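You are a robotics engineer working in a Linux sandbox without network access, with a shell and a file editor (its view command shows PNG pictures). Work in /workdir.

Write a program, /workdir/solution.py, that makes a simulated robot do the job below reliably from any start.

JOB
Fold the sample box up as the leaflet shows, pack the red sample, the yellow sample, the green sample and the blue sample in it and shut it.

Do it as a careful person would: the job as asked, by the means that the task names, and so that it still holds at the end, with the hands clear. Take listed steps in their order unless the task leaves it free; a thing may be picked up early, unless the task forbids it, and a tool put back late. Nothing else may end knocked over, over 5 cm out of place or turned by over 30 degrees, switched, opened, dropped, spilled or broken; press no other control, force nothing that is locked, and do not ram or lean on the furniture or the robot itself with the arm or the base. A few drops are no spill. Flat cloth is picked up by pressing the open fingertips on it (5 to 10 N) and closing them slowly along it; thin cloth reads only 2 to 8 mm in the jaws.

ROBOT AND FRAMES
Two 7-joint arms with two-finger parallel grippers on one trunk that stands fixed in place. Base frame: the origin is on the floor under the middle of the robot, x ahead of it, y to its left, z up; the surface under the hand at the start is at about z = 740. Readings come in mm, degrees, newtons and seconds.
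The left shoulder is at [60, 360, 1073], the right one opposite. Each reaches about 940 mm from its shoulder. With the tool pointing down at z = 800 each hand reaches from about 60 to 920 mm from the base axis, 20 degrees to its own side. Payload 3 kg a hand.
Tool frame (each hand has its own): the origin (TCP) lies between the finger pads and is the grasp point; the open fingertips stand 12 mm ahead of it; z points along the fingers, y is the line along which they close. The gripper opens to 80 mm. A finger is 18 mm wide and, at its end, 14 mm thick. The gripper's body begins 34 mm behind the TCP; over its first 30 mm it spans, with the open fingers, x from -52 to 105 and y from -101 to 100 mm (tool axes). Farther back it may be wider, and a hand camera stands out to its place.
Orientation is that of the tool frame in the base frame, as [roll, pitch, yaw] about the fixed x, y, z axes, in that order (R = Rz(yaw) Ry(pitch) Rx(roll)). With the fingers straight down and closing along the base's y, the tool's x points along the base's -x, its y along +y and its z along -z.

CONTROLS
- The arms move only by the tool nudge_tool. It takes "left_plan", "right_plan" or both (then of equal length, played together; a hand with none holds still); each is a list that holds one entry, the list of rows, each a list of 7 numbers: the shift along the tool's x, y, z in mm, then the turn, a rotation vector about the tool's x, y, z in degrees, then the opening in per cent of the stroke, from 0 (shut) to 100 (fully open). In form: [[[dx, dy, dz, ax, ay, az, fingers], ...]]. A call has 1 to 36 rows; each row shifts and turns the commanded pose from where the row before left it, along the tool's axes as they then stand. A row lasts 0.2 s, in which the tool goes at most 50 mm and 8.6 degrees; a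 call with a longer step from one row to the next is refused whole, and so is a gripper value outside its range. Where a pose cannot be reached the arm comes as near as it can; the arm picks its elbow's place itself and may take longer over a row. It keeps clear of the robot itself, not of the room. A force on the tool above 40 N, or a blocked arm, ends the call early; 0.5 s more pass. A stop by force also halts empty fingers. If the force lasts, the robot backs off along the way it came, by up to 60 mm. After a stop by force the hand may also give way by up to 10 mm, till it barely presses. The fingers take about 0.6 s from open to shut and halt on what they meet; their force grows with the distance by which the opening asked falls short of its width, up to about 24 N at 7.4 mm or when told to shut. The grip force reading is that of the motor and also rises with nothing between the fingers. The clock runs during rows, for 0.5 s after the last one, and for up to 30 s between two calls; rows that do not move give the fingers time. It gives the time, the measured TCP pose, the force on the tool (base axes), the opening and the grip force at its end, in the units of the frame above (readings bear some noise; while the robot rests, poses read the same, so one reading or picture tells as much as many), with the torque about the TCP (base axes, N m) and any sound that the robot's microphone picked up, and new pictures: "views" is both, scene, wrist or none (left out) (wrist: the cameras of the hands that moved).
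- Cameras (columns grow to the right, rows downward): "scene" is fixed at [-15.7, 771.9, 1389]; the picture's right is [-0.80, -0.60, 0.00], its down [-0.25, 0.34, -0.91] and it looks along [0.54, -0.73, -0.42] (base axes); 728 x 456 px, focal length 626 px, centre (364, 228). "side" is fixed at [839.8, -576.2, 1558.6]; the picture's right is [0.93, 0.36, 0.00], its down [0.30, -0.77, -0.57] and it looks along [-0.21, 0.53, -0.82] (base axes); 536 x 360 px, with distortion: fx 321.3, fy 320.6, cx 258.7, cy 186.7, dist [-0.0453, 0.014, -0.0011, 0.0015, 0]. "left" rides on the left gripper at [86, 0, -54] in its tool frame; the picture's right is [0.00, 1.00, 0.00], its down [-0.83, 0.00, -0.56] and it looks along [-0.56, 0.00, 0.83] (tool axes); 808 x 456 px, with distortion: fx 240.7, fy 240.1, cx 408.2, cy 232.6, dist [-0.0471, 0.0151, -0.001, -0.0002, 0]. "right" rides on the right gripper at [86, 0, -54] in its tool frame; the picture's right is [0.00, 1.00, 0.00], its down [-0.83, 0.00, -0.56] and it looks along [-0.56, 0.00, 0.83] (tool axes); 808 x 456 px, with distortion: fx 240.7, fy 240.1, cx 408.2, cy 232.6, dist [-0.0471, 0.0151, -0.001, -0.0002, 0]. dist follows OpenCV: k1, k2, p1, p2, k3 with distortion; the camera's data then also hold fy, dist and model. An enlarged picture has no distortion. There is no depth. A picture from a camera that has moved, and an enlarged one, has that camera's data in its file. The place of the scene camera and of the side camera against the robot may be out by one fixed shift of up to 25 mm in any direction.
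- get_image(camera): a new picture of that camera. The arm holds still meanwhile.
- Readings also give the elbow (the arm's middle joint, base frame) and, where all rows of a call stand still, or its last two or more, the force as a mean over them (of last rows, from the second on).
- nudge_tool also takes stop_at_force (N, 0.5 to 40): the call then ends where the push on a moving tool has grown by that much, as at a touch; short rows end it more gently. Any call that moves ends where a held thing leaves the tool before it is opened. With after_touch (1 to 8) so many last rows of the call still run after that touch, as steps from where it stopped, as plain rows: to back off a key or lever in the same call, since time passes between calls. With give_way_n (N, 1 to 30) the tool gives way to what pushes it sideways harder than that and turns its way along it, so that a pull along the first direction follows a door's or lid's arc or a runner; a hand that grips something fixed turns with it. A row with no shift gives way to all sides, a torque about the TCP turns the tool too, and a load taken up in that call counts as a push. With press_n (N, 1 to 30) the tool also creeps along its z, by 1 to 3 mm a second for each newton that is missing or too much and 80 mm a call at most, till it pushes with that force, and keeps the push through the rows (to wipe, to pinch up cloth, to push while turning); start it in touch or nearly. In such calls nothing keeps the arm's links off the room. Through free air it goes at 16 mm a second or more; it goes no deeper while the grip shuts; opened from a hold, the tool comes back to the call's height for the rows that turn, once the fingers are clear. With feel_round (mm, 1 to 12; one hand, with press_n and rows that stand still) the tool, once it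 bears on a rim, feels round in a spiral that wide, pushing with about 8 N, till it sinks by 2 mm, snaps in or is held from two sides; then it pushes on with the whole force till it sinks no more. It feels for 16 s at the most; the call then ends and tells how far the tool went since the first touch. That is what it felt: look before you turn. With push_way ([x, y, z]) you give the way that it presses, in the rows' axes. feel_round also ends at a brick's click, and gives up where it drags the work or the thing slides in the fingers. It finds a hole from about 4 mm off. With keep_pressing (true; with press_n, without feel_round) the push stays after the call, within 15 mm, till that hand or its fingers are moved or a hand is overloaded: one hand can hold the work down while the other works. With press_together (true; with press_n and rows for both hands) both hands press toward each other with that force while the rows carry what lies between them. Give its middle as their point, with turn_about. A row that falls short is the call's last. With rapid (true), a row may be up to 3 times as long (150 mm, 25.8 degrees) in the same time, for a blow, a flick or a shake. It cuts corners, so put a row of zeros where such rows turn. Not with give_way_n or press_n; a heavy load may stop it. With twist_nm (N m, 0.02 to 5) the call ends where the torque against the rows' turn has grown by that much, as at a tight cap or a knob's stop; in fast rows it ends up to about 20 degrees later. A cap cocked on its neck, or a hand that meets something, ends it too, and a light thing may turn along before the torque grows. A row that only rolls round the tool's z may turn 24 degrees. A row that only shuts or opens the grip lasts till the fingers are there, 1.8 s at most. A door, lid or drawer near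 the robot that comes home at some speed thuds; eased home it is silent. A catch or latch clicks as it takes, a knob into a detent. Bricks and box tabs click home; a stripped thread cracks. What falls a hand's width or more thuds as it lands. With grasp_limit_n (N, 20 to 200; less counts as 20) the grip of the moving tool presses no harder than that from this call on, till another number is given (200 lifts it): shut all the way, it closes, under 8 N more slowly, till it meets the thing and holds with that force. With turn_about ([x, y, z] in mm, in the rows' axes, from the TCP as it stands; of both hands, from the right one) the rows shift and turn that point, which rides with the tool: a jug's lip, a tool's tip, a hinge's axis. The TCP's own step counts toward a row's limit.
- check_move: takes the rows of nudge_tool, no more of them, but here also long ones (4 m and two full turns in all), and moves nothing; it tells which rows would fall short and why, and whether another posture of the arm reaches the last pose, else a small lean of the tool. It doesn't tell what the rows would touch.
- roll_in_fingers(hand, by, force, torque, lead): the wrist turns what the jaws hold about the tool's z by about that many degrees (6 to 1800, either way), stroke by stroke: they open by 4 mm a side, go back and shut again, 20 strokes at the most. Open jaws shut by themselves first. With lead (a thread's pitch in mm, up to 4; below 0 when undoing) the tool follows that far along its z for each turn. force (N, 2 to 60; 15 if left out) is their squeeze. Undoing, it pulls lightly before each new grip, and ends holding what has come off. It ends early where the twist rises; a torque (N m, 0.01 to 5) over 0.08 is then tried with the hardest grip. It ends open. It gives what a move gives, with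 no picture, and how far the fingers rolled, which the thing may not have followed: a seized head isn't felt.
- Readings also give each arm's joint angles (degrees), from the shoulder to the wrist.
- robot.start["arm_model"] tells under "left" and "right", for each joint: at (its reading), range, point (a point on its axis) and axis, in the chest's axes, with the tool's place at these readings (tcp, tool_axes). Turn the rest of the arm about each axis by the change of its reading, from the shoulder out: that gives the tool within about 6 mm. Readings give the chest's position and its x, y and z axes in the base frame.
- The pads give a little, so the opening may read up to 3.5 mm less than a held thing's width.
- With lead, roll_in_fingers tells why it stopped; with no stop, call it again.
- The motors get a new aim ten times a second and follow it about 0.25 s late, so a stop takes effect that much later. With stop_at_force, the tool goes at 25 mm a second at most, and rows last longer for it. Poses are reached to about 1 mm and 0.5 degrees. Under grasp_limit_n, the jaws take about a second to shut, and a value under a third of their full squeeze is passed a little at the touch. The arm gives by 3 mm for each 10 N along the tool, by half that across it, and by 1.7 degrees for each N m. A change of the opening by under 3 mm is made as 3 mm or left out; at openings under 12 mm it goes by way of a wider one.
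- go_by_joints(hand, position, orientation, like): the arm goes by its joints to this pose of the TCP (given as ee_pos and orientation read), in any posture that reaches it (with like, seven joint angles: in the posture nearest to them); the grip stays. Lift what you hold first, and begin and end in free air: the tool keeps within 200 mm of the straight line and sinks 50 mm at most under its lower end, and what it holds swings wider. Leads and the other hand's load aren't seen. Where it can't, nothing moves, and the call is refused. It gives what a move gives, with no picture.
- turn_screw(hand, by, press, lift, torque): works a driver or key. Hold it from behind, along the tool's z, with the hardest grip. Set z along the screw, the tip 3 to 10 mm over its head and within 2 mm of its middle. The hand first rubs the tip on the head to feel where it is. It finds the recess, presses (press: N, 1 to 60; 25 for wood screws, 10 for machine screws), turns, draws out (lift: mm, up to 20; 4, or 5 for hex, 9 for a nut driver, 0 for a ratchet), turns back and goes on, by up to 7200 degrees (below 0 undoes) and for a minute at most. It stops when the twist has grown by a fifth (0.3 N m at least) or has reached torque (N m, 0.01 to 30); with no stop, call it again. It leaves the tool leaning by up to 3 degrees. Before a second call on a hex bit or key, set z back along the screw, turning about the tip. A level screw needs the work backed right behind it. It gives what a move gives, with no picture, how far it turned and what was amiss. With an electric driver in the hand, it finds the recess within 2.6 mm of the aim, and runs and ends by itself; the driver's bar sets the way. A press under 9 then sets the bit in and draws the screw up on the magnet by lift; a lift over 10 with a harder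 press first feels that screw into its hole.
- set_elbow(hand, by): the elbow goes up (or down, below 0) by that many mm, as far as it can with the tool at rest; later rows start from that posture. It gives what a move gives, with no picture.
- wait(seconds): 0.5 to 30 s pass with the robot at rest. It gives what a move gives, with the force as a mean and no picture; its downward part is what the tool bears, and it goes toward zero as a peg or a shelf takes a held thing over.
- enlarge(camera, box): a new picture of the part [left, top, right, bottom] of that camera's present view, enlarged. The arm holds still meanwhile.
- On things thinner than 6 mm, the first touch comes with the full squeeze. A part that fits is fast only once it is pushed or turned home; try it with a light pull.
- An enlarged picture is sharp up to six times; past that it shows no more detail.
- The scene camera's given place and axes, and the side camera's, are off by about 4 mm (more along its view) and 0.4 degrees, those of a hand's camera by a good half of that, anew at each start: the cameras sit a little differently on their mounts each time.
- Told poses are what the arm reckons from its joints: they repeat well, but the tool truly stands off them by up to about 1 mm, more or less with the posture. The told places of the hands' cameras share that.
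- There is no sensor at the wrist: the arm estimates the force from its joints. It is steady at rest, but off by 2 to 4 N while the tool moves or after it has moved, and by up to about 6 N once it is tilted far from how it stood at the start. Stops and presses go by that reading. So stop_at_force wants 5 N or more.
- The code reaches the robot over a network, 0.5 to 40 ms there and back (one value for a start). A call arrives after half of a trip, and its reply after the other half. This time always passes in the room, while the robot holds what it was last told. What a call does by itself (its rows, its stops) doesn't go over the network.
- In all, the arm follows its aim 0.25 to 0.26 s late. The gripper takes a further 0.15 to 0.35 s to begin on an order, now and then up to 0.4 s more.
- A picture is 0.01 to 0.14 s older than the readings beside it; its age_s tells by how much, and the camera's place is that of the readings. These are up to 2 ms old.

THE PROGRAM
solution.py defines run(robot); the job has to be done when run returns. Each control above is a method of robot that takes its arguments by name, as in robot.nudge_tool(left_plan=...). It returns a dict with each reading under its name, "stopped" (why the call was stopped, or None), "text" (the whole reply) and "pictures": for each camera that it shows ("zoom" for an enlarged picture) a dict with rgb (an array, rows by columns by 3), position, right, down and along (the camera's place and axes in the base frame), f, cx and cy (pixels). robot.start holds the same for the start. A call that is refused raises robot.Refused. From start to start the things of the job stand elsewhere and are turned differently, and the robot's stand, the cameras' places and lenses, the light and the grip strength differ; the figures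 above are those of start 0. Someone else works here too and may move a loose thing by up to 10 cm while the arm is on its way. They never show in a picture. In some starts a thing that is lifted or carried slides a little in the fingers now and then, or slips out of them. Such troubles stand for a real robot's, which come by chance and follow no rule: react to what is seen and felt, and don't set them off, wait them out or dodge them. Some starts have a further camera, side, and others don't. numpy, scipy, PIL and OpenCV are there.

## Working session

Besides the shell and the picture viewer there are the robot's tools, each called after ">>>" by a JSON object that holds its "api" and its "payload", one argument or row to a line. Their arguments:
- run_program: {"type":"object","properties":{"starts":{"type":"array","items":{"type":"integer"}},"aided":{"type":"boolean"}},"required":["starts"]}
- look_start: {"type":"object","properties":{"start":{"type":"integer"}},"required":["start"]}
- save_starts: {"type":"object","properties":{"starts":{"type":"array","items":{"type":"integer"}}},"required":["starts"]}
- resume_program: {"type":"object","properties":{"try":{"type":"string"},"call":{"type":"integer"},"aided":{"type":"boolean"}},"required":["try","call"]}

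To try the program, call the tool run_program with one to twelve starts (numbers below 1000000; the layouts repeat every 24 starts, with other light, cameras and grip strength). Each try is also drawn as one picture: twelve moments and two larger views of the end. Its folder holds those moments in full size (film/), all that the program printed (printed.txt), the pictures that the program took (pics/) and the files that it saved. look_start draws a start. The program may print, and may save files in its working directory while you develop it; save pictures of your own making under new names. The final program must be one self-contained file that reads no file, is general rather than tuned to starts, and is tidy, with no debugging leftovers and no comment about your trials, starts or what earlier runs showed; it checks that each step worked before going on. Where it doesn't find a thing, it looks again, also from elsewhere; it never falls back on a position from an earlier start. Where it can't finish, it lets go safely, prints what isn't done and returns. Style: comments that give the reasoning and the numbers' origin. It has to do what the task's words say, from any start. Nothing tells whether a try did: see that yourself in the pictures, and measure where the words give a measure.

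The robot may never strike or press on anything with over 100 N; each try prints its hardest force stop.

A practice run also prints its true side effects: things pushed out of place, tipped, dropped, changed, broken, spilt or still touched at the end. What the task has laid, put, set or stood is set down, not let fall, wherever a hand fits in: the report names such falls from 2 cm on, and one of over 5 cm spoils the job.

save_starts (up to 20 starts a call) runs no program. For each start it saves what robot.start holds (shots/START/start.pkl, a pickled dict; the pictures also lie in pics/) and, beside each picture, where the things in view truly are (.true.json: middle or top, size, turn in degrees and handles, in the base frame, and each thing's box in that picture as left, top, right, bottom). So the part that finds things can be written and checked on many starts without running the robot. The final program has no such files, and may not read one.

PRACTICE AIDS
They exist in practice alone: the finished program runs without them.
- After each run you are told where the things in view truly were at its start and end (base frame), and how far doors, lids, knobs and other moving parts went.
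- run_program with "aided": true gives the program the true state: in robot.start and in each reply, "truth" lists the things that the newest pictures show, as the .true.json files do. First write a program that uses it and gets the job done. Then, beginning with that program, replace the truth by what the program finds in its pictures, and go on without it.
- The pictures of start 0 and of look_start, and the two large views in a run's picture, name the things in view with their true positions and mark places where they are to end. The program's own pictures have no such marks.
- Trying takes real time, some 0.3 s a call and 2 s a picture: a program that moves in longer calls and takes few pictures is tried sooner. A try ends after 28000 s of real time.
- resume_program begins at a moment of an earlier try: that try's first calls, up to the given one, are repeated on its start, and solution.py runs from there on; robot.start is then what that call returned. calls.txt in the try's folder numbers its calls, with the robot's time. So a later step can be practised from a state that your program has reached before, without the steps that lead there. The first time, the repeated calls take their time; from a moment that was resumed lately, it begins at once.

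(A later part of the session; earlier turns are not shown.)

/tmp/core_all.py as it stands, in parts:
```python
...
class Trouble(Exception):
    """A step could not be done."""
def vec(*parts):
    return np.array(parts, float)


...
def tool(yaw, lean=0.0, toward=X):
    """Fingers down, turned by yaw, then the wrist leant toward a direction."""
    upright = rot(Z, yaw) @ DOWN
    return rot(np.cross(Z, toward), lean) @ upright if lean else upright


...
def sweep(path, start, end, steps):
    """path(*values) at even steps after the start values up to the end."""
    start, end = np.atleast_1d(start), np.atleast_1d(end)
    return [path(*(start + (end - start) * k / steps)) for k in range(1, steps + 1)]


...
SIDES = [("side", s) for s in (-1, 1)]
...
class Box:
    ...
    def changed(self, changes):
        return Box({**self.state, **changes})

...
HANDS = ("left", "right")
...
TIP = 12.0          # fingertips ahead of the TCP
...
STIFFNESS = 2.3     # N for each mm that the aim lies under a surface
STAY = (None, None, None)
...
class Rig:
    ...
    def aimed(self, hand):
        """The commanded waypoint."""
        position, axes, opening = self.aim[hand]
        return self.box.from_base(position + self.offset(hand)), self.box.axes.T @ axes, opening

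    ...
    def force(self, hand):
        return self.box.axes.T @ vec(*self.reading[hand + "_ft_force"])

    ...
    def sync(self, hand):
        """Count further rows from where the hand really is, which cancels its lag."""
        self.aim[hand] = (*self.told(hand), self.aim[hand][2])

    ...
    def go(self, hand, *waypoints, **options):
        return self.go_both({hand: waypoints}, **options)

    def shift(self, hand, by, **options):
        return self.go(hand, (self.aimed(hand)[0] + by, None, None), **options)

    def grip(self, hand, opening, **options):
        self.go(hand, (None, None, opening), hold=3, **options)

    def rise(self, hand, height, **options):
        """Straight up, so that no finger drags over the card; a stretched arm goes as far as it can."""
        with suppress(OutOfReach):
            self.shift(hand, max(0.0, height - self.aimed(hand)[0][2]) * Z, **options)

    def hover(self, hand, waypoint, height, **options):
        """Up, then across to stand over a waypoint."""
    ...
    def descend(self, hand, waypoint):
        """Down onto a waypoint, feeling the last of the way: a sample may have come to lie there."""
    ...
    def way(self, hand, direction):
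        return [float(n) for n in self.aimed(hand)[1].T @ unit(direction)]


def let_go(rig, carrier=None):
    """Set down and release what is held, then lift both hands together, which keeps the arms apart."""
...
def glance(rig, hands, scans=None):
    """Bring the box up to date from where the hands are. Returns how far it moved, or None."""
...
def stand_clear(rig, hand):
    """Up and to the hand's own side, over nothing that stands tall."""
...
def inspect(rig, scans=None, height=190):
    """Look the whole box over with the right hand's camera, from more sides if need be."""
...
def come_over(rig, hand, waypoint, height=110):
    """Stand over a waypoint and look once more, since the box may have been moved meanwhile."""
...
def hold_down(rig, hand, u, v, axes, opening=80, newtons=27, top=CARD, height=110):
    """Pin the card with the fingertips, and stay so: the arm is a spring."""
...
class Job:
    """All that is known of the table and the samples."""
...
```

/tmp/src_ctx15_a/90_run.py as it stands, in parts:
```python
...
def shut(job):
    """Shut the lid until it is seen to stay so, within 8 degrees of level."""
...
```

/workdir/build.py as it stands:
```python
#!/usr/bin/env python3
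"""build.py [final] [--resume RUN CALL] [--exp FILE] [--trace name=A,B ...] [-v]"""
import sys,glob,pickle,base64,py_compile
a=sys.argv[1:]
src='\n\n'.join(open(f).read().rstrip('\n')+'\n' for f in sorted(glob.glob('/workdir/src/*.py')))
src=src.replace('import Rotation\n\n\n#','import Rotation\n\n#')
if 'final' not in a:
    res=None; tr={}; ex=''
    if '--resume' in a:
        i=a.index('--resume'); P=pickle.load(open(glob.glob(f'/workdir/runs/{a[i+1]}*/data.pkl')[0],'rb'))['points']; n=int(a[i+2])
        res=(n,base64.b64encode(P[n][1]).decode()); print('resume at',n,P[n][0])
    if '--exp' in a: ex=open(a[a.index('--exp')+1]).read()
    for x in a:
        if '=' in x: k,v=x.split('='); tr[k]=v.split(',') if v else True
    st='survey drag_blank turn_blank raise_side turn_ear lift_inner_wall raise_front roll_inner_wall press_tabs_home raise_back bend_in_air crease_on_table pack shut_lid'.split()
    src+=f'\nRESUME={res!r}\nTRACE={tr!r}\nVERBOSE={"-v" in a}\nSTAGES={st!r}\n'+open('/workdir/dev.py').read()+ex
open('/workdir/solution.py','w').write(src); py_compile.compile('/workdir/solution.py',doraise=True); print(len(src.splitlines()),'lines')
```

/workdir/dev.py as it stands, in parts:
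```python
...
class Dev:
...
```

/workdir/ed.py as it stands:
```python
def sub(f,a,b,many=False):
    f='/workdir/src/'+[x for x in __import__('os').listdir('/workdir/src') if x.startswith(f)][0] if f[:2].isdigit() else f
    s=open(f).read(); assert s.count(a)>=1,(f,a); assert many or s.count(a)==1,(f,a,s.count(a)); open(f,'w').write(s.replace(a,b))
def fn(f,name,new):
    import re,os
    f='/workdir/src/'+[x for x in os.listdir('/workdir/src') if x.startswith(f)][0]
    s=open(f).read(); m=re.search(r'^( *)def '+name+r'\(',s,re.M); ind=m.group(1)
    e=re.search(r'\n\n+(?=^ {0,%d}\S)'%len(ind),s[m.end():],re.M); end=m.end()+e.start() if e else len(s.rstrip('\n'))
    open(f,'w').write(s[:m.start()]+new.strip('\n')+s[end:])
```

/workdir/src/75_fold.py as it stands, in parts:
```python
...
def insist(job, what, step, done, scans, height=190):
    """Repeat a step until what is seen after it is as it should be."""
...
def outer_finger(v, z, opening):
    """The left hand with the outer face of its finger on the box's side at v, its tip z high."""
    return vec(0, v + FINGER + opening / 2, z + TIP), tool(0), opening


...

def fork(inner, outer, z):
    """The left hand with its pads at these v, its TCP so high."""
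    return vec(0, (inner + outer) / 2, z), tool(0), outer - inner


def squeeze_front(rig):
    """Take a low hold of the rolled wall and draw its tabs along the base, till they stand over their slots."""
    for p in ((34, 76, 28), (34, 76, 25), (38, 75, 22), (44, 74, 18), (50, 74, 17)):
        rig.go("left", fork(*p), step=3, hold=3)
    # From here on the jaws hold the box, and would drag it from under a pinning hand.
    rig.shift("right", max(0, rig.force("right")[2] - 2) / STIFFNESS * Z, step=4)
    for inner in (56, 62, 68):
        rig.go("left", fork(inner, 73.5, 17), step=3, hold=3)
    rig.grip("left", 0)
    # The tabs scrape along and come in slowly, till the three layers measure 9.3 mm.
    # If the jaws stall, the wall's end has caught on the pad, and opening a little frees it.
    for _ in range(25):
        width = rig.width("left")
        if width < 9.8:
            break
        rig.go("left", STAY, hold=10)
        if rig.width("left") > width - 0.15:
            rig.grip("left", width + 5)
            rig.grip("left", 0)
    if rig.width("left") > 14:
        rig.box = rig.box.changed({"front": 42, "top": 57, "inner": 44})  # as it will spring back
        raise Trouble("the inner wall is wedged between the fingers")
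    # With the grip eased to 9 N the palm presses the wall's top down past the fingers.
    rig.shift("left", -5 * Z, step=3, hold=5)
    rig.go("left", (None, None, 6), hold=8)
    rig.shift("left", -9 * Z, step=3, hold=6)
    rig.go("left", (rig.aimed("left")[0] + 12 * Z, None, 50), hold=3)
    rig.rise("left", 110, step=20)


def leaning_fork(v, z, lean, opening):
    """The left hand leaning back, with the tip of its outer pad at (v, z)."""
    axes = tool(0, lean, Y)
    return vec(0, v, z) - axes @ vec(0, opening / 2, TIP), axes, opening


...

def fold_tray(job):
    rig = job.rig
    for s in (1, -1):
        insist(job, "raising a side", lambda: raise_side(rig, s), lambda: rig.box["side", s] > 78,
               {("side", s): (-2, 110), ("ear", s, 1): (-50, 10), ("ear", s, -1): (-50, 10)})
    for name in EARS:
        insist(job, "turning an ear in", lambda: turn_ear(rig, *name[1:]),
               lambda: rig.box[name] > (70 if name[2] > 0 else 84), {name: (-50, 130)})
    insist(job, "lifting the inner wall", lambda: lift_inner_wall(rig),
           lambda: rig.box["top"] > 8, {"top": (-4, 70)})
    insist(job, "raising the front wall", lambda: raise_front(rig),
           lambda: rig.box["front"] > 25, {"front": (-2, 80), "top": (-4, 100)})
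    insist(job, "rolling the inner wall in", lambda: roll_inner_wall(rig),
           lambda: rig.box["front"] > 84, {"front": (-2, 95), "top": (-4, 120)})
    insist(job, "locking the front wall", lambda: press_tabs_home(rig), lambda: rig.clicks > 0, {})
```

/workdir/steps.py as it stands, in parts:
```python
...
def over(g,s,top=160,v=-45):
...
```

```bash
cd /workdir; grep -v '^\s*$' runs/093_start142/printed.txt | cut -c1-200 | head -50;  grep -v '^\s*$' runs/093_start142/printed.txt | grep -n '>>\|wedged\|look' | cut -c1-200 | head -30
```

```text
#330 look2 ok 473/491 0s d(-1.2,0.6,0.6) NS85/89 FW50/43 WT52/57
>> #330 roll_inner_wall t=682 real=15
  #331 l(1,92,119) F(0,-1,-0) w80 NFE86 FFE84 FW43 WT57 IW44 |606,-167,1 y0 t0
  #332 r(1,-103,109) F(2,-1,2) w80 NFE86 FFE84 FW43 WT57 IW44 |606,-167,1 y0 t0
  #334 r(0,-103,55) F(-1,-2,2) w80 NFE86 FFE84 FW43 WT57 IW44 |606,-167,1 y0 t0
  #335 r(-0,-103,17) F(0,-2,3) w80 NFE86 FFE84 FW43 WT57 IW44 |606,-167,1 y0 t0
  #336 r(0,-103,16) F(-8,-3,28) w80 NFE86 FFE84 FW43 WT57 IW44 |606,-167,0 y0 t0
  #337 r(0,-103,16) F(-8,-3,28) w80 NFE86 FFE84 FW43 WT57 IW44 |606,-167,0 y0 t0
  #339 l(0,91,67) F(1,-2,0) w80 NFE86 FFE84 FW43 WT57 IW44 |606,-167,0 y0 t0
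  #340 l(-0,91,52) F(-0,-1,0) w80 NFE86 FFE84 FW43 WT57 IW44 |606,-167,0 y0 t0
  #341 l(1,60,52) F(2,-0,3) w38 NFE89 FFE89 FW81 WT67 IW53 |606,-167,0 y0 t0
  #342 l(0,61,50) F(1,-2,3) w35 NFE89 FFE89 FW82 WT67 IW56 |606,-167,0 y0 t0
  #343 l(0,61,44) F(-0,-0,1) w31 NFE89 FFE89 FW85 WT76 IW58 |606,-167,0 y0 t0
  #344 l(0,61,39) F(0,-1,3) w26 NFE89 FFE89 FW87 WT83 IW61 |606,-167,0 y0 t0
  #345 l(0,64,33) F(0,-3,2) w23 NFE90 FFE90 FW88 WT88 IW70 |606,-167,0 y0 t0
  #346 l(0,60,32) F(-0,-0,2) w32 NFE89 FFE89 FW87 WT85 IW61 |606,-167,0 y0 t0
  #347 l(1,54,27) F(-1,-0,-0) w42 NFE89 FFE89 FW84 WT75 IW56 |606,-167,0 y0 t0
  #348 l(0,54,24) F(-0,-0,1) w42 NFE89 FFE89 FW84 WT74 IW56 |606,-167,0 y0 t0
  #349 l(0,56,21) F(0,-3,0) w38 NFE89 FFE89 FW84 WT67 IW70 |606,-167,0 y1 t0
  #350 l(0,58,17) F(1,-5,1) w33 NFE89 FFE89 FW85 WT59 IW86 |606,-167,0 y1 t0
  #351 l(0,59,17) F(1,-8,0) w32 NFE89 FFE89 FW86 WT58 IW88 |606,-167,1 y1 t0
  #352 r(-0,-104,19) F(-1,1,8) w80 NFE89 FFE89 FW86 WT57 IW92 |606,-166,3 y1 t2
  #353 l(-0,63,17) F(-1,-3,-0) w30 NFE89 FFE89 FW86 WT57 IW93 |606,-163,3 y1 t2
  #354 l(1,66,17) F(0,-4,-0) w30 NFE89 FFE89 FW86 WT57 IW93 |607,-160,3 y1 t2
  #355 l(1,70,17) F(-2,-4,2) w30 NFE89 FFE89 FW86 WT56 IW94 |607,-158,3 y1 t2
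  #356 l(1,70,17) F(1,-3,2) w30 NFE89 FFE89 FW86 WT56 IW94 |607,-157,3 y1 t2
  #357 l(1,71,17) F(-1,-0,8) w30 NFE89 FFE89 FW86 WT56 IW94 |607,-156,3 y1 t2
  #358 l(0,71,18) F(-1,-1,-0) w34 NFE87 FFE87 FW57 WT58 IW59 |606,-166,1 y1 t0
  #359 l(0,71,17) F(-0,0,-0) w21 NFE87 FFE86 FW51 WT42 IW80 |606,-175,2 y0 t0
  #360 l(0,71,17) F(-1,-0,-0) w21 NFE87 FFE86 FW50 WT42 IW80 |606,-175,2 y0 t0
  #361 l(0,71,17) F(-0,-0,0) w26 NFE86 FFE86 FW49 WT55 IW65 |606,-175,1 y0 t0
  #362 l(0,71,17) F(-1,-0,-1) w21 NFE86 FFE86 FW46 WT40 IW83 |606,-179,1 y0 t0
  #363 l(0,71,17) F(-1,-0,-1) w21 NFE86 FFE86 FW46 WT40 IW83 |606,-179,1 y0 t0
  #364 l(0,71,17) F(-1,-0,-0) w26 NFE86 FFE85 FW45 WT56 IW65 |606,-178,1 y0 t0
  #365 l(0,71,17) F(-1,0,-0) w21 NFE86 FFE85 FW45 WT38 IW83 |606,-180,1 y0 t0
  #366 l(0,71,17) F(-1,-0,-1) w21 NFE86 FFE85 FW45 WT37 IW84 |606,-180,1 y0 t0
  #367 l(0,71,18) F(-1,0,-0) w21 NFE86 FFE85 FW45 WT35 IW86 |606,-180,1 y0 t0
  #368 l(0,71,18) F(-1,-1,0) w26 NFE86 FFE85 FW45 WT56 IW65 |606,-180,1 y0 t0
  #369 l(0,71,18) F(-1,-0,-0) w22 NFE86 FFE85 FW45 WT39 IW82 |606,-180,1 y0 t0
  #370 l(0,71,18) F(-1,-0,-0) w22 NFE86 FFE85 FW45 WT38 IW83 |606,-180,1 y0 t0
  #371 l(0,71,18) F(-1,-0,0) w26 NFE86 FFE85 FW44 WT56 IW65 |606,-180,1 y0 t0
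  #372 l(0,71,18) F(-1,-0,-0) w22 NFE86 FFE85 FW44 WT38 IW82 |606,-181,1 y0 t0
  #373 l(0,71,18) F(-1,0,-0) w22 NFE86 FFE85 FW44 WT38 IW83 |606,-181,1 y0 t0
  #374 l(0,71,18) F(-1,-0,-0) w22 NFE86 FFE85 FW44 WT38 IW83 |606,-181,1 y0 t0
  #375 l(0,71,18) F(-1,-0,0) w26 NFE86 FFE85 FW44 WT55 IW65 |606,-181,1 y0 t0
  #376 l(0,71,18) F(-1,-0,-0) w22 NFE85 FFE84 FW44 WT35 IW85 |606,-181,1 y0 t0
  #377 l(0,71,18) F(-1,-0,-0) w22 NFE85 FFE84 FW44 WT35 IW85 |606,-181,1 y0 t0
  #378 l(0,71,18) F(-1,-1,1) w26 NFE85 FFE84 FW44 WT55 IW66 |606,-180,1 y0 t0
  #379 l(0,71,18) F(-1,-0,-1) w22 NFE85 FFE85 FW45 WT37 IW83 |606,-181,1 y0 t0
  #380 l(0,71,18) F(-0,-0,-0) w21 NFE85 FFE85 FW45 WT37 IW84 |606,-181,1 y0 t0
1:#330 look2 ok 473/491 0s d(-1.2,0.6,0.6) NS85/89 FW50/43 WT52/57
2:>> #330 roll_inner_wall t=682 real=15
92:rolling the inner wall in: the inner wall is wedged between the fingers
94:#431 look2 ok 583/596 0s d(-1.2,1.0,0.3) FW43/44 WT66/56 IW45/55
95:>> #431 drag_blank t=879 real=345
96:#448 look2 ok 578/597 0s d(-0.8,0.9,0.3) NS84/88 NFE87/84 FW45/44 WT64/56 IW45/55
97:>> #448 roll_inner_wall t=906 real=374
181:rolling the inner wall in: the inner wall is wedged between the fingers
183:#543 look2 ok 559/581 0s d(-1.6,1.0,-0.3) NS83/87 NFE89/84 FW46/46 WT63/49 IW49/64
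184:>> #543 roll_inner_wall t=1097 real=673
272:rolling the inner wall in: the inner wall is wedged between the fingers
274:#641 look2 ok 572/590 0s d(-1.0,2.0,0.3) NS83/88 NFE91/84 FFE87/84 FW43/46 WT67/48 IW48/64
275:>> #641 drag_blank t=1292 real=950
276:#658 look2 ok 585/602 0s d(-0.5,1.4,-0.4) NS83/88 NFE91/84 FFE87/84 FW45/46 WT63/48 IW50/64
277:>> #658 roll_inner_wall t=1317 real=977
365:rolling the inner wall in: the inner wall is wedged between the fingers
367:#758 look2 ok 585/608 0s d(-0.9,1.7,0.1) NS82/86 NFE88/83 FFE87/83 FW44/44 WT60/44 IW48/64
```

```bash
cd /workdir; for f in $(ls runs/*/solution.py | awk -F/ '!s[substr($2,1,3)]++'); do l=$(grep -n -m1 -B2 -A1 '34, 76\|(34,76\|low hold\|lower hold' $f | tr -s ' ' | cut -d: -f2- | cut -c1-170 | sed 's/^[0-9]*-//' | md5sum | cut -c1-6); echo -n "$(echo $f | cut -d/ -f2 | cut -c1-3):$l "; done; echo
```

```text
003:d41d8c 004:d41d8c 005:d41d8c 006:d41d8c 007:d41d8c 008:d41d8c 009:d41d8c 010:d41d8c 011:d41d8c 012:d41d8c 013:d41d8c 014:d41d8c 015:d41d8c 016:d41d8c 017:d41d8c 018:d41d8c 019:d41d8c 020:d41d8c 021:d41d8c 022:d41d8c 023:d41d8c 024:d41d8c 025:d41d8c 026:d41d8c 027:d41d8c 028:d41d8c 029:d41d8c 030:d41d8c 031:d41d8c 032:d41d8c 033:d41d8c 034:d41d8c 035:d41d8c 036:d41d8c 037:d41d8c 038:d41d8c 039:d41d8c 040:d41d8c 041:d41d8c 042:d41d8c 043:d41d8c 044:d41d8c 045:d41d8c 046:d41d8c 047:d41d8c 048:d41d8c 049:d41d8c 050:d41d8c 051:d41d8c 052:d41d8c 053:d41d8c 054:d41d8c 055:d41d8c 056:d41d8c 057:d41d8c 058:d41d8c 059:d41d8c 060:d41d8c 061:d41d8c 062:d41d8c 063:58377e 064:58377e 065:58377e 066:1086f7 067:1086f7 068:1086f7 069:1086f7 070:1086f7 071:1086f7 072:1086f7 073:1086f7 074:1086f7 075:1086f7 076:1086f7 077:1086f7 078:1086f7 079:1086f7 080:1086f7 081:1086f7 082:1086f7 083:1086f7 084:1086f7 085:1086f7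 086:1086f7 087:1086f7 088:1086f7 089:1086f7 090:c6f75a 091:c6f75a 092:c6f75a 093:2cff7f 
```

```bash
cd /workdir; cat > /tmp/e22.py <<'EOF'

SEQ=[[(50,75,30),(49,75,25),(49,75,21),(49,74.5,17)],
     [(50,75,30),(47,75,25),(47,75,21),(47,74.5,17)],
     [(50,75,30),(51,75,25),(52,75,21),(53,74.5,17)]]
def squeeze_front(rig):
    for p in SEQ.pop(0):
        rig.go("left", fork(*p), step=3, hold=3)
    for inner in (56, 62, 68):
        rig.go("left", fork(inner, 73.5, 17), step=3, hold=3)
    rig.grip("left", 0)
    for _ in range(4):
        width = rig.width("left")
        if width < 9.8:
            break
        rig.go("left", STAY, hold=10)
        if rig.width("left") > width - 0.15:
            rig.grip("left", width + 5)
            rig.grip("left", 0)
    rig.box = rig.box.changed({"front": 42, "top": 57, "inner": 44})
    raise Trouble("trial over")
def roll2(rig):
    path = [leaning_fork(*p) for p in ((122, 24, 25, 80), (100, 26, 25, 80), (88, 32, 25, 80), (79, 39, 25, 80),
                                       (79, 39, 25, 40), (79, 39, 25, 40))]
    path += sweep(leaning_fork, (79, 39, 25, 40), (79, 39, 0, 38), 10)
    rig.hover("left", path[0], 120)
    hold_down(rig, "right", 0, -108, tool(90, 12, -Y))
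    glance(rig, ["left"])
    rig.descend("left", path[0])
    Dev.trace=['FW','WT','IW']
    rig.go("left", *path[1:], step=5)
    for p in [(45, 80, 50), (46, 77, 44), (49, 75, 38), (53, 75, 33)]:
        rig.go("left", fork(*p), step=3, hold=3)
    squeeze_front(rig)
def experiment(robot):
    job=Job(robot); rig=job.rig; Dev.n=320
    for h in HANDS: rig.sync(h)
    rig.aim['left']=(*rig.aim['left'][:2],rig.width('left'))
    rig.grip('left',0)
    rig.box = rig.box.changed({"front": 42, "top": 57, "inner": 44})
    while SEQ:
        let_go(rig); Dev.trace=False
        inspect(rig,{"front": (-2, 95), "top": (-4, 120)})
        if rig.box['front']>84: break
        print('TRIAL',SEQ[0])
        try: roll2(rig)
        except Trouble as t: print(t)
EOF
./build.py --exp /tmp/e22.py --resume 091_start142 280
```

```text
resume at 280 roll_inner_wall
2521 lines
```

>>> {"api": "resume_program", "payload": {
  "try": "091_start142",
  "call": 320,
  "aided": true
}}

```text
start 142: the program ran to its end; ended at 739 s after 43 calls; force stops 0; side effects: none; picture: runs/094_start142/film.png
truly, at the start (base frame, mm): sample box middle [701.0, -83.0, 741.0], turned -178.0 degrees; red sample middle [676.0, 169.0, 755.0], turned -54.0 degrees; sample box inside top [701.0, -84.0, 743.0], turned -178.0 degrees; yellow sample middle [572.0, 238.0, 755.0], turned 141.0 degrees; green sample middle [559.0, 108.0, 755.0], turned 69.0 degrees; blue sample middle [786.0, 134.0, 755.0], turned 18.0 degrees; piston needle middle [397.0, 310.0, 772.0], turned 90.0 degrees; piston needle middle [397.0, 360.0, 772.0], turned 90.0 degrees; piston needle middle [397.0, 410.0, 772.0], turned 90.0 degrees; valve spring middle [349.0, 310.0, 760.0], turned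 90.0 degrees; valve spring middle [349.0, 360.0, 760.0], turned 90.0 degrees; needle stand middle [373.0, 360.0, 757.0], turned -90.0 degrees; valve spring middle [349.0, 410.0, 760.0], turned 90.0 degrees; sample box right back ear middle [590.0, -180.0, 741.0], turned to 0.0 degrees (shut 90.0, open 0.0); blue bonnet middle [413.0, 490.0, 770.0], turned 90.0 degrees; sample box right lid wing middle [603.0, -272.0, 741.0], turned to 0.0 degrees (shut 90.0, open 0.0)
truly, at the end (base frame, mm): sample box middle [607.0, -167.0, 742.0], turned -179.0 degrees; red sample middle [676.0, 169.0, 755.0], turned -54.0 degrees; sample box inside top [607.0, -169.0, 743.0], turned -179.0 degrees; yellow sample middle [572.0, 238.0, 755.0], turned 141.0 degrees; green sample middle [559.0, 108.0, 755.0], turned 69.0 degrees; blue sample middle [786.0, 134.0, 755.0], turned 18.0 degrees; sample box right back ear middle [541.0, -236.0, 764.0], turned to 90.6 degrees (shut 90.0, open 0.0); sample box right side middle [515.0, -168.0, 764.0], turned to 89.2 degrees (shut 90.0, open 0.0); sample box wall top middle [606.0, -98.0, 788.0], turned to 69.9 degrees (shut 90.0, open 0.0); sample box left back ear middle [674.0, -234.0, 764.0], turned to 89.9 degrees (shut 90.0, open 0.0); sample box back wall middle [608.0, -261.0, 742.0], turned to -0.0 degrees (shut 90.0, open 0.0); sample box inner wall middle [606.0, -102.0, 767.0], turned to 108.2 degrees (shut 90.0, open 0.0); sample box front wall middle [606.0, -95.0, 764.0], turned to 89.7 degrees (shut 90.0, open 0.0); sample box right front ear middle [543.0, -99.0, 764.0], turned to 89.6 degrees (shut 90.0, open 0.0); sample box left side middle [698.0, -166.0, 764.0], turned to 89.2 degrees (shut 90.0, open 0.0); sample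 box left front ear middle [669.0, -98.0, 764.0], turned to 89.6 degrees (shut 90.0, open 0.0)
truly, parts that move: sample box right back ear turns from 90 (shut) to 0 (open) degrees: 0 at the start, 0 to 90.6 on the way, 90.6 at the end; sample box right lid wing turns from 90 (shut) to 0 (open) degrees: 0 at the start, 0 to 0 on the way, 0 at the end; sample box front wall turns from 90 (shut) to 0 (open) degrees: 41.8 at the start, 41.8 to 89.9 on the way, 89.7 at the end; sample box back wall turns from 90 (shut) to 0 (open) degrees: -0 at the start, -0 to 0.5 on the way, -0 at the end; sample box wall top turns from 90 (shut) to 0 (open) degrees: 63.5 at the start, 46.6 to 91.1 on the way, 69.9 at the end; sample box inner wall turns from 90 (shut) to 0 (open) degrees: 57.2 at the start, 43.6 to 109.3 on the way, 108.2 at the end; sample box left front ear turns from 90 (shut) to 0 (open) degrees: 84.4 at the start, 84.3 to 89.6 on the way, 89.6 at the end; sample box right front ear turns from 90 (shut) to 0 (open) degrees: 85.7 at the start, 85.6 to 89.6 on the way, 89.6 at the end
```

```bash
cd /workdir; grep -v '^\s*$' $(ls -d runs/09*_start142 | tail -1)/printed.txt | cut -c1-150
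```

```text
#330 look2 ok 471/499 0s d(-1.0,0.5,0.6) NS85/89 FW51/44 WT51/57
TRIAL [(50, 75, 30), (49, 75, 25), (49, 75, 21), (49, 74.5, 17)]
  #341 l(-0,60,52) F(1,-0,2) w38 FW82 WT67 IW52 |606,-167,0 y0 t0
  #342 l(-1,61,50) F(-0,-2,2) w35 FW83 WT68 IW55 |606,-167,0 y0 t0
  #343 l(-1,61,44) F(-0,-0,1) w31 FW85 WT76 IW59 |606,-167,0 y0 t0
  #344 l(-0,62,39) F(-0,-0,3) w26 FW87 WT84 IW61 |606,-167,0 y0 t0
  #345 l(-0,63,34) F(1,-2,4) w23 FW88 WT90 IW66 |606,-167,0 y0 t0
  #346 l(-1,62,30) F(1,-1,2) w26 FW88 WT89 IW65 |606,-167,0 y0 t0
  #347 l(-1,61,25) F(0,-1,2) w26 FW88 WT90 IW66 |606,-167,0 y0 t0
  #348 l(-0,61,21) F(1,-2,2) w26 FW88 WT91 IW68 |606,-167,0 y0 t0
  #349 l(-1,62,16) F(-1,-2,1) w26 FW89 WT91 IW69 |606,-167,0 y0 t0
  #350 l(-1,64,17) F(-2,-4,-0) w20 FW88 WT82 IW83 |607,-167,1 y1 t1
  #351 l(-1,66,17) F(0,-6,0) w14 FW89 WT72 IW100 |607,-167,1 y1 t0
  #352 l(-0,69,17) F(2,-8,-1) w9 FW90 WT71 IW109 |607,-166,0 y1 t0
  #353 l(-0,69,17) F(-1,-6,0) w9 FW90 WT71 IW109 |607,-166,0 y1 t0
trial over
  #354 l(0,69,17) F(-0,-1,-0) w39 FW90 WT70 IW108 |607,-166,0 y1 t0
  #355 l(0,71,150) F(-0,-0,-1) w39 r(-0,-104,140) F(0,-1,1) w80 FW90 WT70 IW108 |607,-167,1 y1 t0
  #356 l(-0,131,150) F(-0,-0,-0) w39 r(-0,-164,140) F(-0,0,3) w80 FW90 WT70 IW108 |607,-167,1 y1 t0
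  #362 unwind right [-32.  17.  47.] -> [ 5. 12. 11.] 
#363 look2 ok 485/511 3s d(-1.6,0.8,-0.4) NS85/89 FFE85/90 FW91/90 WT49/70 IW44/108
END 363 NS89 FS89 NFE90 FFE90 NBE91 FBE90 FW90 WT70 IW108 |607,-167,1 y1 t0 real=94
```

```bash
cd /workdir; python3 - <<'EOF'
from ed import *
import re
s=open('src/75_fold.py').read()
a=s.index('def fork(inner'); b=s.index('def fold_tray')
s=s[:a]+'''def fork(inner, outer, z):
    """The left hand with its pads at these v, its TCP so high."""
    return vec(0, (inner + outer) / 2, z), tool(0), outer - inner


def leaning_fork(v, z, lean, opening):
    """The left hand leaning back, with the tip of its outer pad at (v, z)."""
    axes = tool(0, lean, Y)
    return vec(0, v, z) - axes @ vec(0, opening / 2, TIP), axes, opening


def squeeze_front(rig):
    """Take a low hold of the rolled wall and draw its tabs along the base, till they stand over their slots."""
    # At v = 49 the finger keeps the inner wall as steep as it gets with its tabs still off the base.
    # Any flatter, the wall's end would not slide on the pad, and the jaws could not shut.
    for p in ((50, 75, 30), (49, 75, 25), (49, 75, 21), (49, 74.5, 17), (56, 73.5, 17), (62, 73.5, 17)):
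        rig.go("left", fork(*p), step=3, hold=3)
    # Nearly shut, the jaws hold the box and would drag it from under a pinning hand.
    if rig.width("left") < 16:
        rig.shift("right", max(0, rig.force("right")[2] - 2) / STIFFNESS * Z, step=4)
    rig.go("left", fork(68, 73.5, 17), step=3, hold=3)
    rig.grip("left", 0)
    # The tabs scrape along and come in slowly, till the three layers measure 9.3 mm.
    # If the jaws stall, the wall's end has caught on the pad, and opening a little frees it.
    for _ in range(25):
        width = rig.width("left")
        if width < 9.8:
            break
        rig.go("left", STAY, hold=10)
        if rig.width("left") > width - 0.15:
            rig.grip("left", width + 5)
            rig.grip("left", 0)
    if rig.width("left") > 14:
        rig.box = rig.box.changed({"front": 42, "top": 57, "inner": 44})  # as it will spring back
        raise Trouble("the inner wall is wedged between the fingers")
    # With the grip eased to 9 N the palm presses the wall's top down past the fingers.
    rig.shift("left", -5 * Z, step=3, hold=5)
    rig.go("left", (None, None, 6), hold=8)
    rig.shift("left", -9 * Z, step=3, hold=6)
    rig.go("left", (rig.aimed("left")[0] + 12 * Z, None, 50), hold=3)
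    rig.rise("left", 110, step=20)


def roll_inner_wall(rig):
    """Roll the inner wall over the ears and down inside the front wall."""
    forks = [(54, 88, 58), (47, 84, 55), (45, 80, 50), (46, 77, 44), (49, 75, 38), (53, 75, 33)]
    if rig.box["top"] + rig.box["inner"] < 75:
        # Pressing down rather than in keeps the front wall near 80 degrees and bends the
        # upper crease. Further in, the wall would push the ears into the inner wall's way.
        path = [outer_finger(v, z, 38) for v, z in
                ((150, 72), (110, 72), (92, 76), (75, 76), (62, 72), (54, 66), (50, 60), (48, 54), (47, 48))]
    else:
        # Rolled before, it lies too flat for that: one finger raises the front wall, the other passes over.
        path = [leaning_fork(v, z, 25, opening) for v, z, opening in
                ((122, 24, 80), (100, 26, 80), (88, 32, 80), (79, 39, 80), (79, 39, 40), (79, 39, 40))]
        path += sweep(leaning_fork, (79, 39, 25, 40), (79, 39, 0, 38), 10)
        del forks[:2]
    rig.hover("left", path[0], 120)
    hold_down(rig, "right", 0, -108, tool(90, 12, -Y))
    glance(rig, ["left"])
    rig.descend("left", path[0])
    rig.go("left", *path[1:], step=5)
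    # The outer finger now backs the front wall while the other bends the second crease.
    for p in forks:
        rig.go("left", fork(*p), step=3, hold=3)
    squeeze_front(rig)
    rig.rise("right", 110, step=20)
    rig.box = rig.box.changed({"front": 89.5, "top": 79, "inner": 100, **dict.fromkeys(SIDES, 90),
                               ("ear", 1, 1): 90, ("ear", -1, 1): 90})
    press_tabs_home(rig)


def press_tabs_home(rig):
    """Press on the wall's top with 20 N, which sets it level; each tab clicks, if it has not yet."""
    stand_clear(rig, "right")
    come_over(rig, "left", (vec(0, 68, 63), tool(0), 0), 110)
    rig.descend("left", (vec(0, 68, 63), tool(0), 0))
    rig.go("left", (vec(0, 68, 48), None, None), step=2, hold=3)
    rig.rise("left", 110, step=20)
    rig.box = rig.box.changed({"top": 87, "inner": 92})
    if not rig.clicks:  # the tabs stand beside their slots
        come_over(rig, "left", fork(30, 82, 30), 110)
        rig.descend("left", fork(30, 82, 30))
        squeeze_front(rig)


'''+s[b:]
open('src/75_fold.py','w').write(s)
EOF
cat > /tmp/e23.py <<'EOF'

def experiment(robot):
    job=Job(robot); rig=job.rig
    insist(job, "rolling the inner wall in", lambda: roll_inner_wall(rig),
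           lambda: rig.box["front"] > 84, {"front": (-2, 95), "top": (-4, 120)})
    insist(job, "locking the front wall", lambda: press_tabs_home(rig), lambda: rig.clicks > 0, {})
EOF
./build.py --exp /tmp/e23.py --resume 091_start142 280 roll_inner_wall=FW,WT,IW
```

```text
resume at 280 roll_inner_wall
2484 lines
```

>>> {"api": "resume_program", "payload": {
  "try": "091_start142",
  "call": 280,
  "aided": true
}}

```text
start 142: the program ran to its end; ended at 666 s after 46 calls; force stops 0; side effects: none; picture: runs/095_start142/film.png
truly, at the start (base frame, mm): sample box middle [701.0, -83.0, 741.0], turned -178.0 degrees; red sample middle [676.0, 169.0, 755.0], turned -54.0 degrees; sample box inside top [701.0, -84.0, 743.0], turned -178.0 degrees; yellow sample middle [572.0, 238.0, 755.0], turned 141.0 degrees; green sample middle [559.0, 108.0, 755.0], turned 69.0 degrees; blue sample middle [786.0, 134.0, 755.0], turned 18.0 degrees; piston needle middle [397.0, 310.0, 772.0], turned 90.0 degrees; piston needle middle [397.0, 360.0, 772.0], turned 90.0 degrees; piston needle middle [397.0, 410.0, 772.0], turned 90.0 degrees; valve spring middle [349.0, 310.0, 760.0], turned 90.0 degrees; valve spring middle [349.0, 360.0, 760.0], turned 90.0 degrees; needle stand middle [373.0, 360.0, 757.0], turned -90.0 degrees; valve spring middle [349.0, 410.0, 760.0], turned 90.0 degrees; sample box right back ear middle [590.0, -180.0, 741.0], turned to 0.0 degrees (shut 90.0, open 0.0); blue bonnet middle [413.0, 490.0, 770.0], turned 90.0 degrees; sample box right lid wing middle [603.0, -272.0, 741.0], turned to 0.0 degrees (shut 90.0, open 0.0)
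truly, at the end (base frame, mm): sample box middle [606.0, -154.0, 742.0], turned -179.0 degrees; red sample middle [676.0, 169.0, 755.0], turned -54.0 degrees; sample box inside top [606.0, -156.0, 743.0], turned -179.0 degrees; yellow sample middle [572.0, 238.0, 755.0], turned 141.0 degrees; green sample middle [559.0, 108.0, 755.0], turned 69.0 degrees; blue sample middle [786.0, 134.0, 755.0], turned 18.0 degrees; sample box right back ear middle [542.0, -224.0, 764.0], turned to 90.9 degrees (shut 90.0, open 0.0); sample box wall top middle [605.0, -86.0, 787.0], turned to 89.5 degrees (shut 90.0, open 0.0); sample box right side middle [515.0, -156.0, 764.0], turned to 90.4 degrees (shut 90.0, open 0.0); sample box left back ear middle [674.0, -221.0, 764.0], turned to 90.3 degrees (shut 90.0, open 0.0); sample box back wall middle [608.0, -249.0, 742.0], turned to -0.0 degrees (shut 90.0, open 0.0); sample box inner wall middle [605.0, -90.0, 764.0], turned to 89.6 degrees (shut 90.0, open 0.0); sample box left side middle [698.0, -153.0, 764.0], turned to 89.8 degrees (shut 90.0, open 0.0); sample box front wall middle [605.0, -83.0, 764.0], turned to 89.3 degrees (shut 90.0, open 0.0); sample box right front ear middle [542.0, -87.0, 764.0], turned to 89.6 degrees (shut 90.0, open 0.0); sample box left front ear middle [668.0, -85.0, 764.0], turned to 89.6 degrees (shut 90.0, open 0.0)
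truly, parts that move: sample box right back ear turns from 90 (shut) to 0 (open) degrees: 0 at the start, -52.3 to 167.5 on the way, 90.9 at the end; sample box right lid wing turns from 90 (shut) to 0 (open) degrees: 0 at the start, 0 to 0 on the way, 0 at the end; sample box right front ear turns from 90 (shut) to 0 (open) degrees: -0 at the start, -52.4 to 153 on the way, 89.6 at the end; sample box lid turns from 90 (shut) to 0 (open) degrees: -0 at the start, -0 to 0.2 on the way, 0 at the end; sample box lid flap turns from 90 (shut) to 0 (open) degrees: 0 at the start, 0 to 0 on the way, -0 at the end; sample box inner wall turns from 90 (shut) to 0 (open) degrees: 0 at the start, -0.6 to 108.4 on the way, 89.6 at the end; sample box wall top turns from 90 (shut) to 0 (open) degrees: -0 at the start, -0.1 to 98.7 on the way, 89.5 at the end; sample box back wall turns from 90 (shut) to 0 (open) degrees: -0 at the start, -0.1 to -0 on the way, -0 at the end
```

```bash
cd /workdir; grep -v '^\s*$' $(ls -d runs/09*_start142 | tail -1)/printed.txt | cut -c1-150
```

```text
>> #280 roll_inner_wall t=586 real=0
  #281 l(0,180,122) F(-2,-1,0) w38 FW40 WT28 IW2 |606,-154,1 y1 t0
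  #282 r(1,-104,110) F(1,-2,3) w80 FW40 WT28 IW2 |606,-154,1 y1 t0
  #284 r(1,-104,55) F(-1,1,2) w80 FW40 WT28 IW2 |606,-154,1 y1 t0
  #285 r(0,-103,18) F(-1,0,3) w80 FW40 WT28 IW2 |606,-154,1 y1 t0
  #286 r(0,-102,16) F(-10,-1,27) w80 FW40 WT28 IW2 |606,-154,0 y1 t0
  #287 r(0,-102,16) F(-10,-1,27) w80 FW40 WT28 IW1 |606,-154,0 y1 t0
  #289 l(-0,181,100) F(1,1,-0) w38 FW40 WT28 IW1 |606,-154,0 y1 t0
  #290 l(-0,182,84) F(0,-1,1) w38 FW40 WT28 IW1 |606,-154,0 y1 t0
  #291 l(0,78,63) F(-1,-2,5) w38 FW80 WT84 IW12 |606,-154,0 y1 t0
  #292 l(0,71,60) F(0,2,6) w34 FW86 WT86 IW8 |606,-154,0 y1 t0
  #293 l(1,66,58) F(-1,4,8) w37 FW91 WT86 IW10 |606,-154,0 y1 t0
  #294 l(1,62,53) F(2,0,5) w34 FW89 WT97 IW10 |606,-154,0 y1 t0
  #295 l(1,61,49) F(-1,1,9) w31 FW90 WT98 IW17 |606,-154,0 y1 t0
  #296 l(1,61,43) F(-1,-0,10) w26 FW90 WT99 IW32 |606,-154,0 y1 t0
  #297 l(1,63,38) F(1,-1,9) w21 FW90 WT99 IW50 |606,-154,0 y1 t0
  #298 l(0,61,33) F(0,-2,5) w25 FW90 WT98 IW50 |606,-154,0 y1 t0
  #299 l(0,61,28) F(0,-1,5) w25 FW90 WT98 IW54 |606,-154,0 y1 t0
  #300 l(0,61,23) F(-1,-0,5) w25 FW90 WT98 IW57 |606,-154,0 y1 t0
  #301 l(0,61,21) F(-2,0,9) w26 FW90 WT98 IW57 |606,-154,0 y1 t0
  #302 l(0,63,22) F(-2,0,9) w21 FW89 WT87 IW75 |606,-154,0 y1 t0
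  #303 l(0,65,22) F(-1,-3,8) w18 FW89 WT81 IW85 |606,-154,0 y1 t0
  #304 l(0,67,22) F(-1,-5,8) w13 FW89 WT71 IW102 |606,-154,0 y1 t0
  #305 l(0,69,22) F(-1,-3,8) w9 FW90 WT72 IW108 |606,-154,0 y1 t0
  #306 l(0,69,22) F(-5,1,18) w9 FW90 WT72 IW108 |606,-154,0 y1 t0
  #307 l(0,69,21) F(-3,0,3) w9 FW90 WT73 IW108 |606,-154,0 y1 t0
  #308 TXT ['heard: click, click']
  #308 l(2,69,15) F(-5,3,22) w10 FW90 WT82 IW99 |606,-154,0 y1 t0
  #309 l(-0,71,15) F(-1,1,1) w49 FW89 WT82 IW98 |606,-154,0 y1 t0
  #310 l(1,71,109) F(1,-1,-1) w50 FW89 WT82 IW98 |606,-154,0 y1 t0
  #311 r(1,-103,110) F(-1,-1,1) w80 FW89 WT82 IW98 |606,-154,1 y1 t0
>> #311 press_tabs_home t=642 real=95
  #312 r(-0,-104,149) F(-1,-0,1) w80 FW89 WT82 IW98 |606,-154,1 y1 t0
  #313 r(-90,-269,259) F(-1,0,2) w80 FW89 WT82 IW98 |606,-154,1 y1 t0
  #314 unwind right [-54. -13.  46.] -> [-8. -9.  0.] 
  #315 l(-0,68,110) F(-0,-0,-0) w0 FW89 WT82 IW98 |606,-154,1 y1 t0
  #317 l(-0,68,78) F(-0,-0,-0) w0 FW89 WT82 IW98 |606,-154,1 y1 t0
  #318 l(1,68,63) F(-1,-1,0) w0 FW89 WT82 IW98 |606,-154,1 y1 t0
  #319 l(1,66,60) F(-7,4,21) w0 FW91 WT89 IW90 |606,-154,0 y1 t0
  #320 l(1,68,110) F(-0,-0,-1) w0 FW89 WT90 IW90 |606,-154,1 y1 t0
#326 look2 ok 439/455 0s d(-0.9,0.6,0.2) NS87/90 FW91/89 WT87/90
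END 326 NS90 FS90 NFE90 FFE90 NBE91 FBE90 FW89 WT90 IW90 |606,-154,1 y1 t0 real=124
```

```bash
cd /workdir; python3 - <<'EOF'
from ed import *
sub('75','((50, 75, 30), (49, 75, 25), (49, 75, 21), (49, 74.5, 17),','((50, 75, 30), (48, 75, 25), (48, 75, 21), (48, 74.5, 17),')
sub('75','At v = 49 the','At v = 48 the')
EOF
cat > /tmp/e24.py <<'EOF'

BIAS=2.5
def fork(inner, outer, z):
    return vec(0, (inner + outer) / 2+BIAS, z), tool(0), outer - inner
def press_tabs_home(rig): pass
def experiment(robot):
    job=Job(robot); rig=job.rig
    roll_inner_wall(rig)
EOF
./build.py --exp /tmp/e24.py --resume 091_start142 280 roll_inner_wall=FW,WT,IW
```

```text
resume at 280 roll_inner_wall
2486 lines
```

>>> {"api": "resume_program", "payload": {
  "try": "091_start142",
  "call": 280,
  "aided": true
}}

```text
start 142: the program ran to its end; ended at 635 s after 29 calls; force stops 1, the hardest at 40 N; side effects: sample box is still touched; sample box front is still touched; sample box inner is still touched; sample box back is still touched; picture: runs/096_start142/film.png
truly, at the start (base frame, mm): sample box middle [701.0, -83.0, 741.0], turned -178.0 degrees; red sample middle [676.0, 169.0, 755.0], turned -54.0 degrees; sample box inside top [701.0, -84.0, 743.0], turned -178.0 degrees; yellow sample middle [572.0, 238.0, 755.0], turned 141.0 degrees; green sample middle [559.0, 108.0, 755.0], turned 69.0 degrees; blue sample middle [786.0, 134.0, 755.0], turned 18.0 degrees; piston needle middle [397.0, 310.0, 772.0], turned 90.0 degrees; piston needle middle [397.0, 360.0, 772.0], turned 90.0 degrees; piston needle middle [397.0, 410.0, 772.0], turned 90.0 degrees; valve spring middle [349.0, 310.0, 760.0], turned 90.0 degrees; valve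 spring middle [349.0, 360.0, 760.0], turned 90.0 degrees; needle stand middle [373.0, 360.0, 757.0], turned -90.0 degrees; valve spring middle [349.0, 410.0, 760.0], turned 90.0 degrees; sample box right back ear middle [590.0, -180.0, 741.0], turned to 0.0 degrees (shut 90.0, open 0.0); blue bonnet middle [413.0, 490.0, 770.0], turned 90.0 degrees; sample box right lid wing middle [603.0, -272.0, 741.0], turned to 0.0 degrees (shut 90.0, open 0.0)
truly, at the end (base frame, mm): sample box middle [607.0, -150.0, 742.0], turned -179.0 degrees; red sample middle [676.0, 169.0, 755.0], turned -54.0 degrees; sample box inside top [607.0, -152.0, 743.0], turned -179.0 degrees; yellow sample middle [572.0, 238.0, 755.0], turned 141.0 degrees; green sample middle [559.0, 108.0, 755.0], turned 69.0 degrees; blue sample middle [786.0, 134.0, 755.0], turned 18.0 degrees; sample box front wall middle [605.0, -79.0, 764.0], turned to 89.6 degrees (shut 90.0, open 0.0); sample box inner wall middle [605.0, -85.0, 765.0], turned to 99.8 degrees (shut 90.0, open 0.0); sample box back wall middle [608.0, -245.0, 742.0], turned to -0.0 degrees (shut 90.0, open 0.0); sample box wall top middle [605.0, -82.0, 787.0], turned to 80.7 degrees (shut 90.0, open 0.0); sample box left front ear middle [668.0, -81.0, 764.0], turned to 89.6 degrees (shut 90.0, open 0.0); sample box right front ear middle [542.0, -83.0, 764.0], turned to 89.6 degrees (shut 90.0, open 0.0); sample box right back ear middle [542.0, -219.0, 764.0], turned to 90.8 degrees (shut 90.0, open 0.0); sample box left back ear middle [674.0, -217.0, 764.0], turned to 90.1 degrees (shut 90.0, open 0.0); sample box lid middle [610.0, -334.0, 742.0], turned to 0.1 degrees (shut 90.0, open 0.0); sample box left side middle [698.0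, -149.0, 764.0], turned to 90.0 degrees (shut 90.0, open 0.0)
truly, parts that move: sample box right back ear turns from 90 (shut) to 0 (open) degrees: 0 at the start, 0 to 91 on the way, 90.8 at the end; sample box right lid wing turns from 90 (shut) to 0 (open) degrees: 0 at the start, 0 to 0 on the way, 0 at the end; sample box right side turns from 90 (shut) to 0 (open) degrees: 84.3 at the start, 84.3 to 84.3 on the way, 84.3 at the end; sample box left back ear turns from 90 (shut) to 0 (open) degrees: 90.3 at the start, 90.1 to 90.3 on the way, 90.1 at the end; sample box back wall turns from 90 (shut) to 0 (open) degrees: -0 at the start, -0.8 to -0 on the way, -0 at the end; sample box right front ear turns from 90 (shut) to 0 (open) degrees: 82.4 at the start, 82.4 to 90.1 on the way, 89.6 at the end; sample box left side turns from 90 (shut) to 0 (open) degrees: 82.6 at the start, 82.6 to 90.2 on the way, 90 at the end; sample box inner wall turns from 90 (shut) to 0 (open) degrees: 1.5 at the start, 1.4 to 108.8 on the way, 99.8 at the end
```

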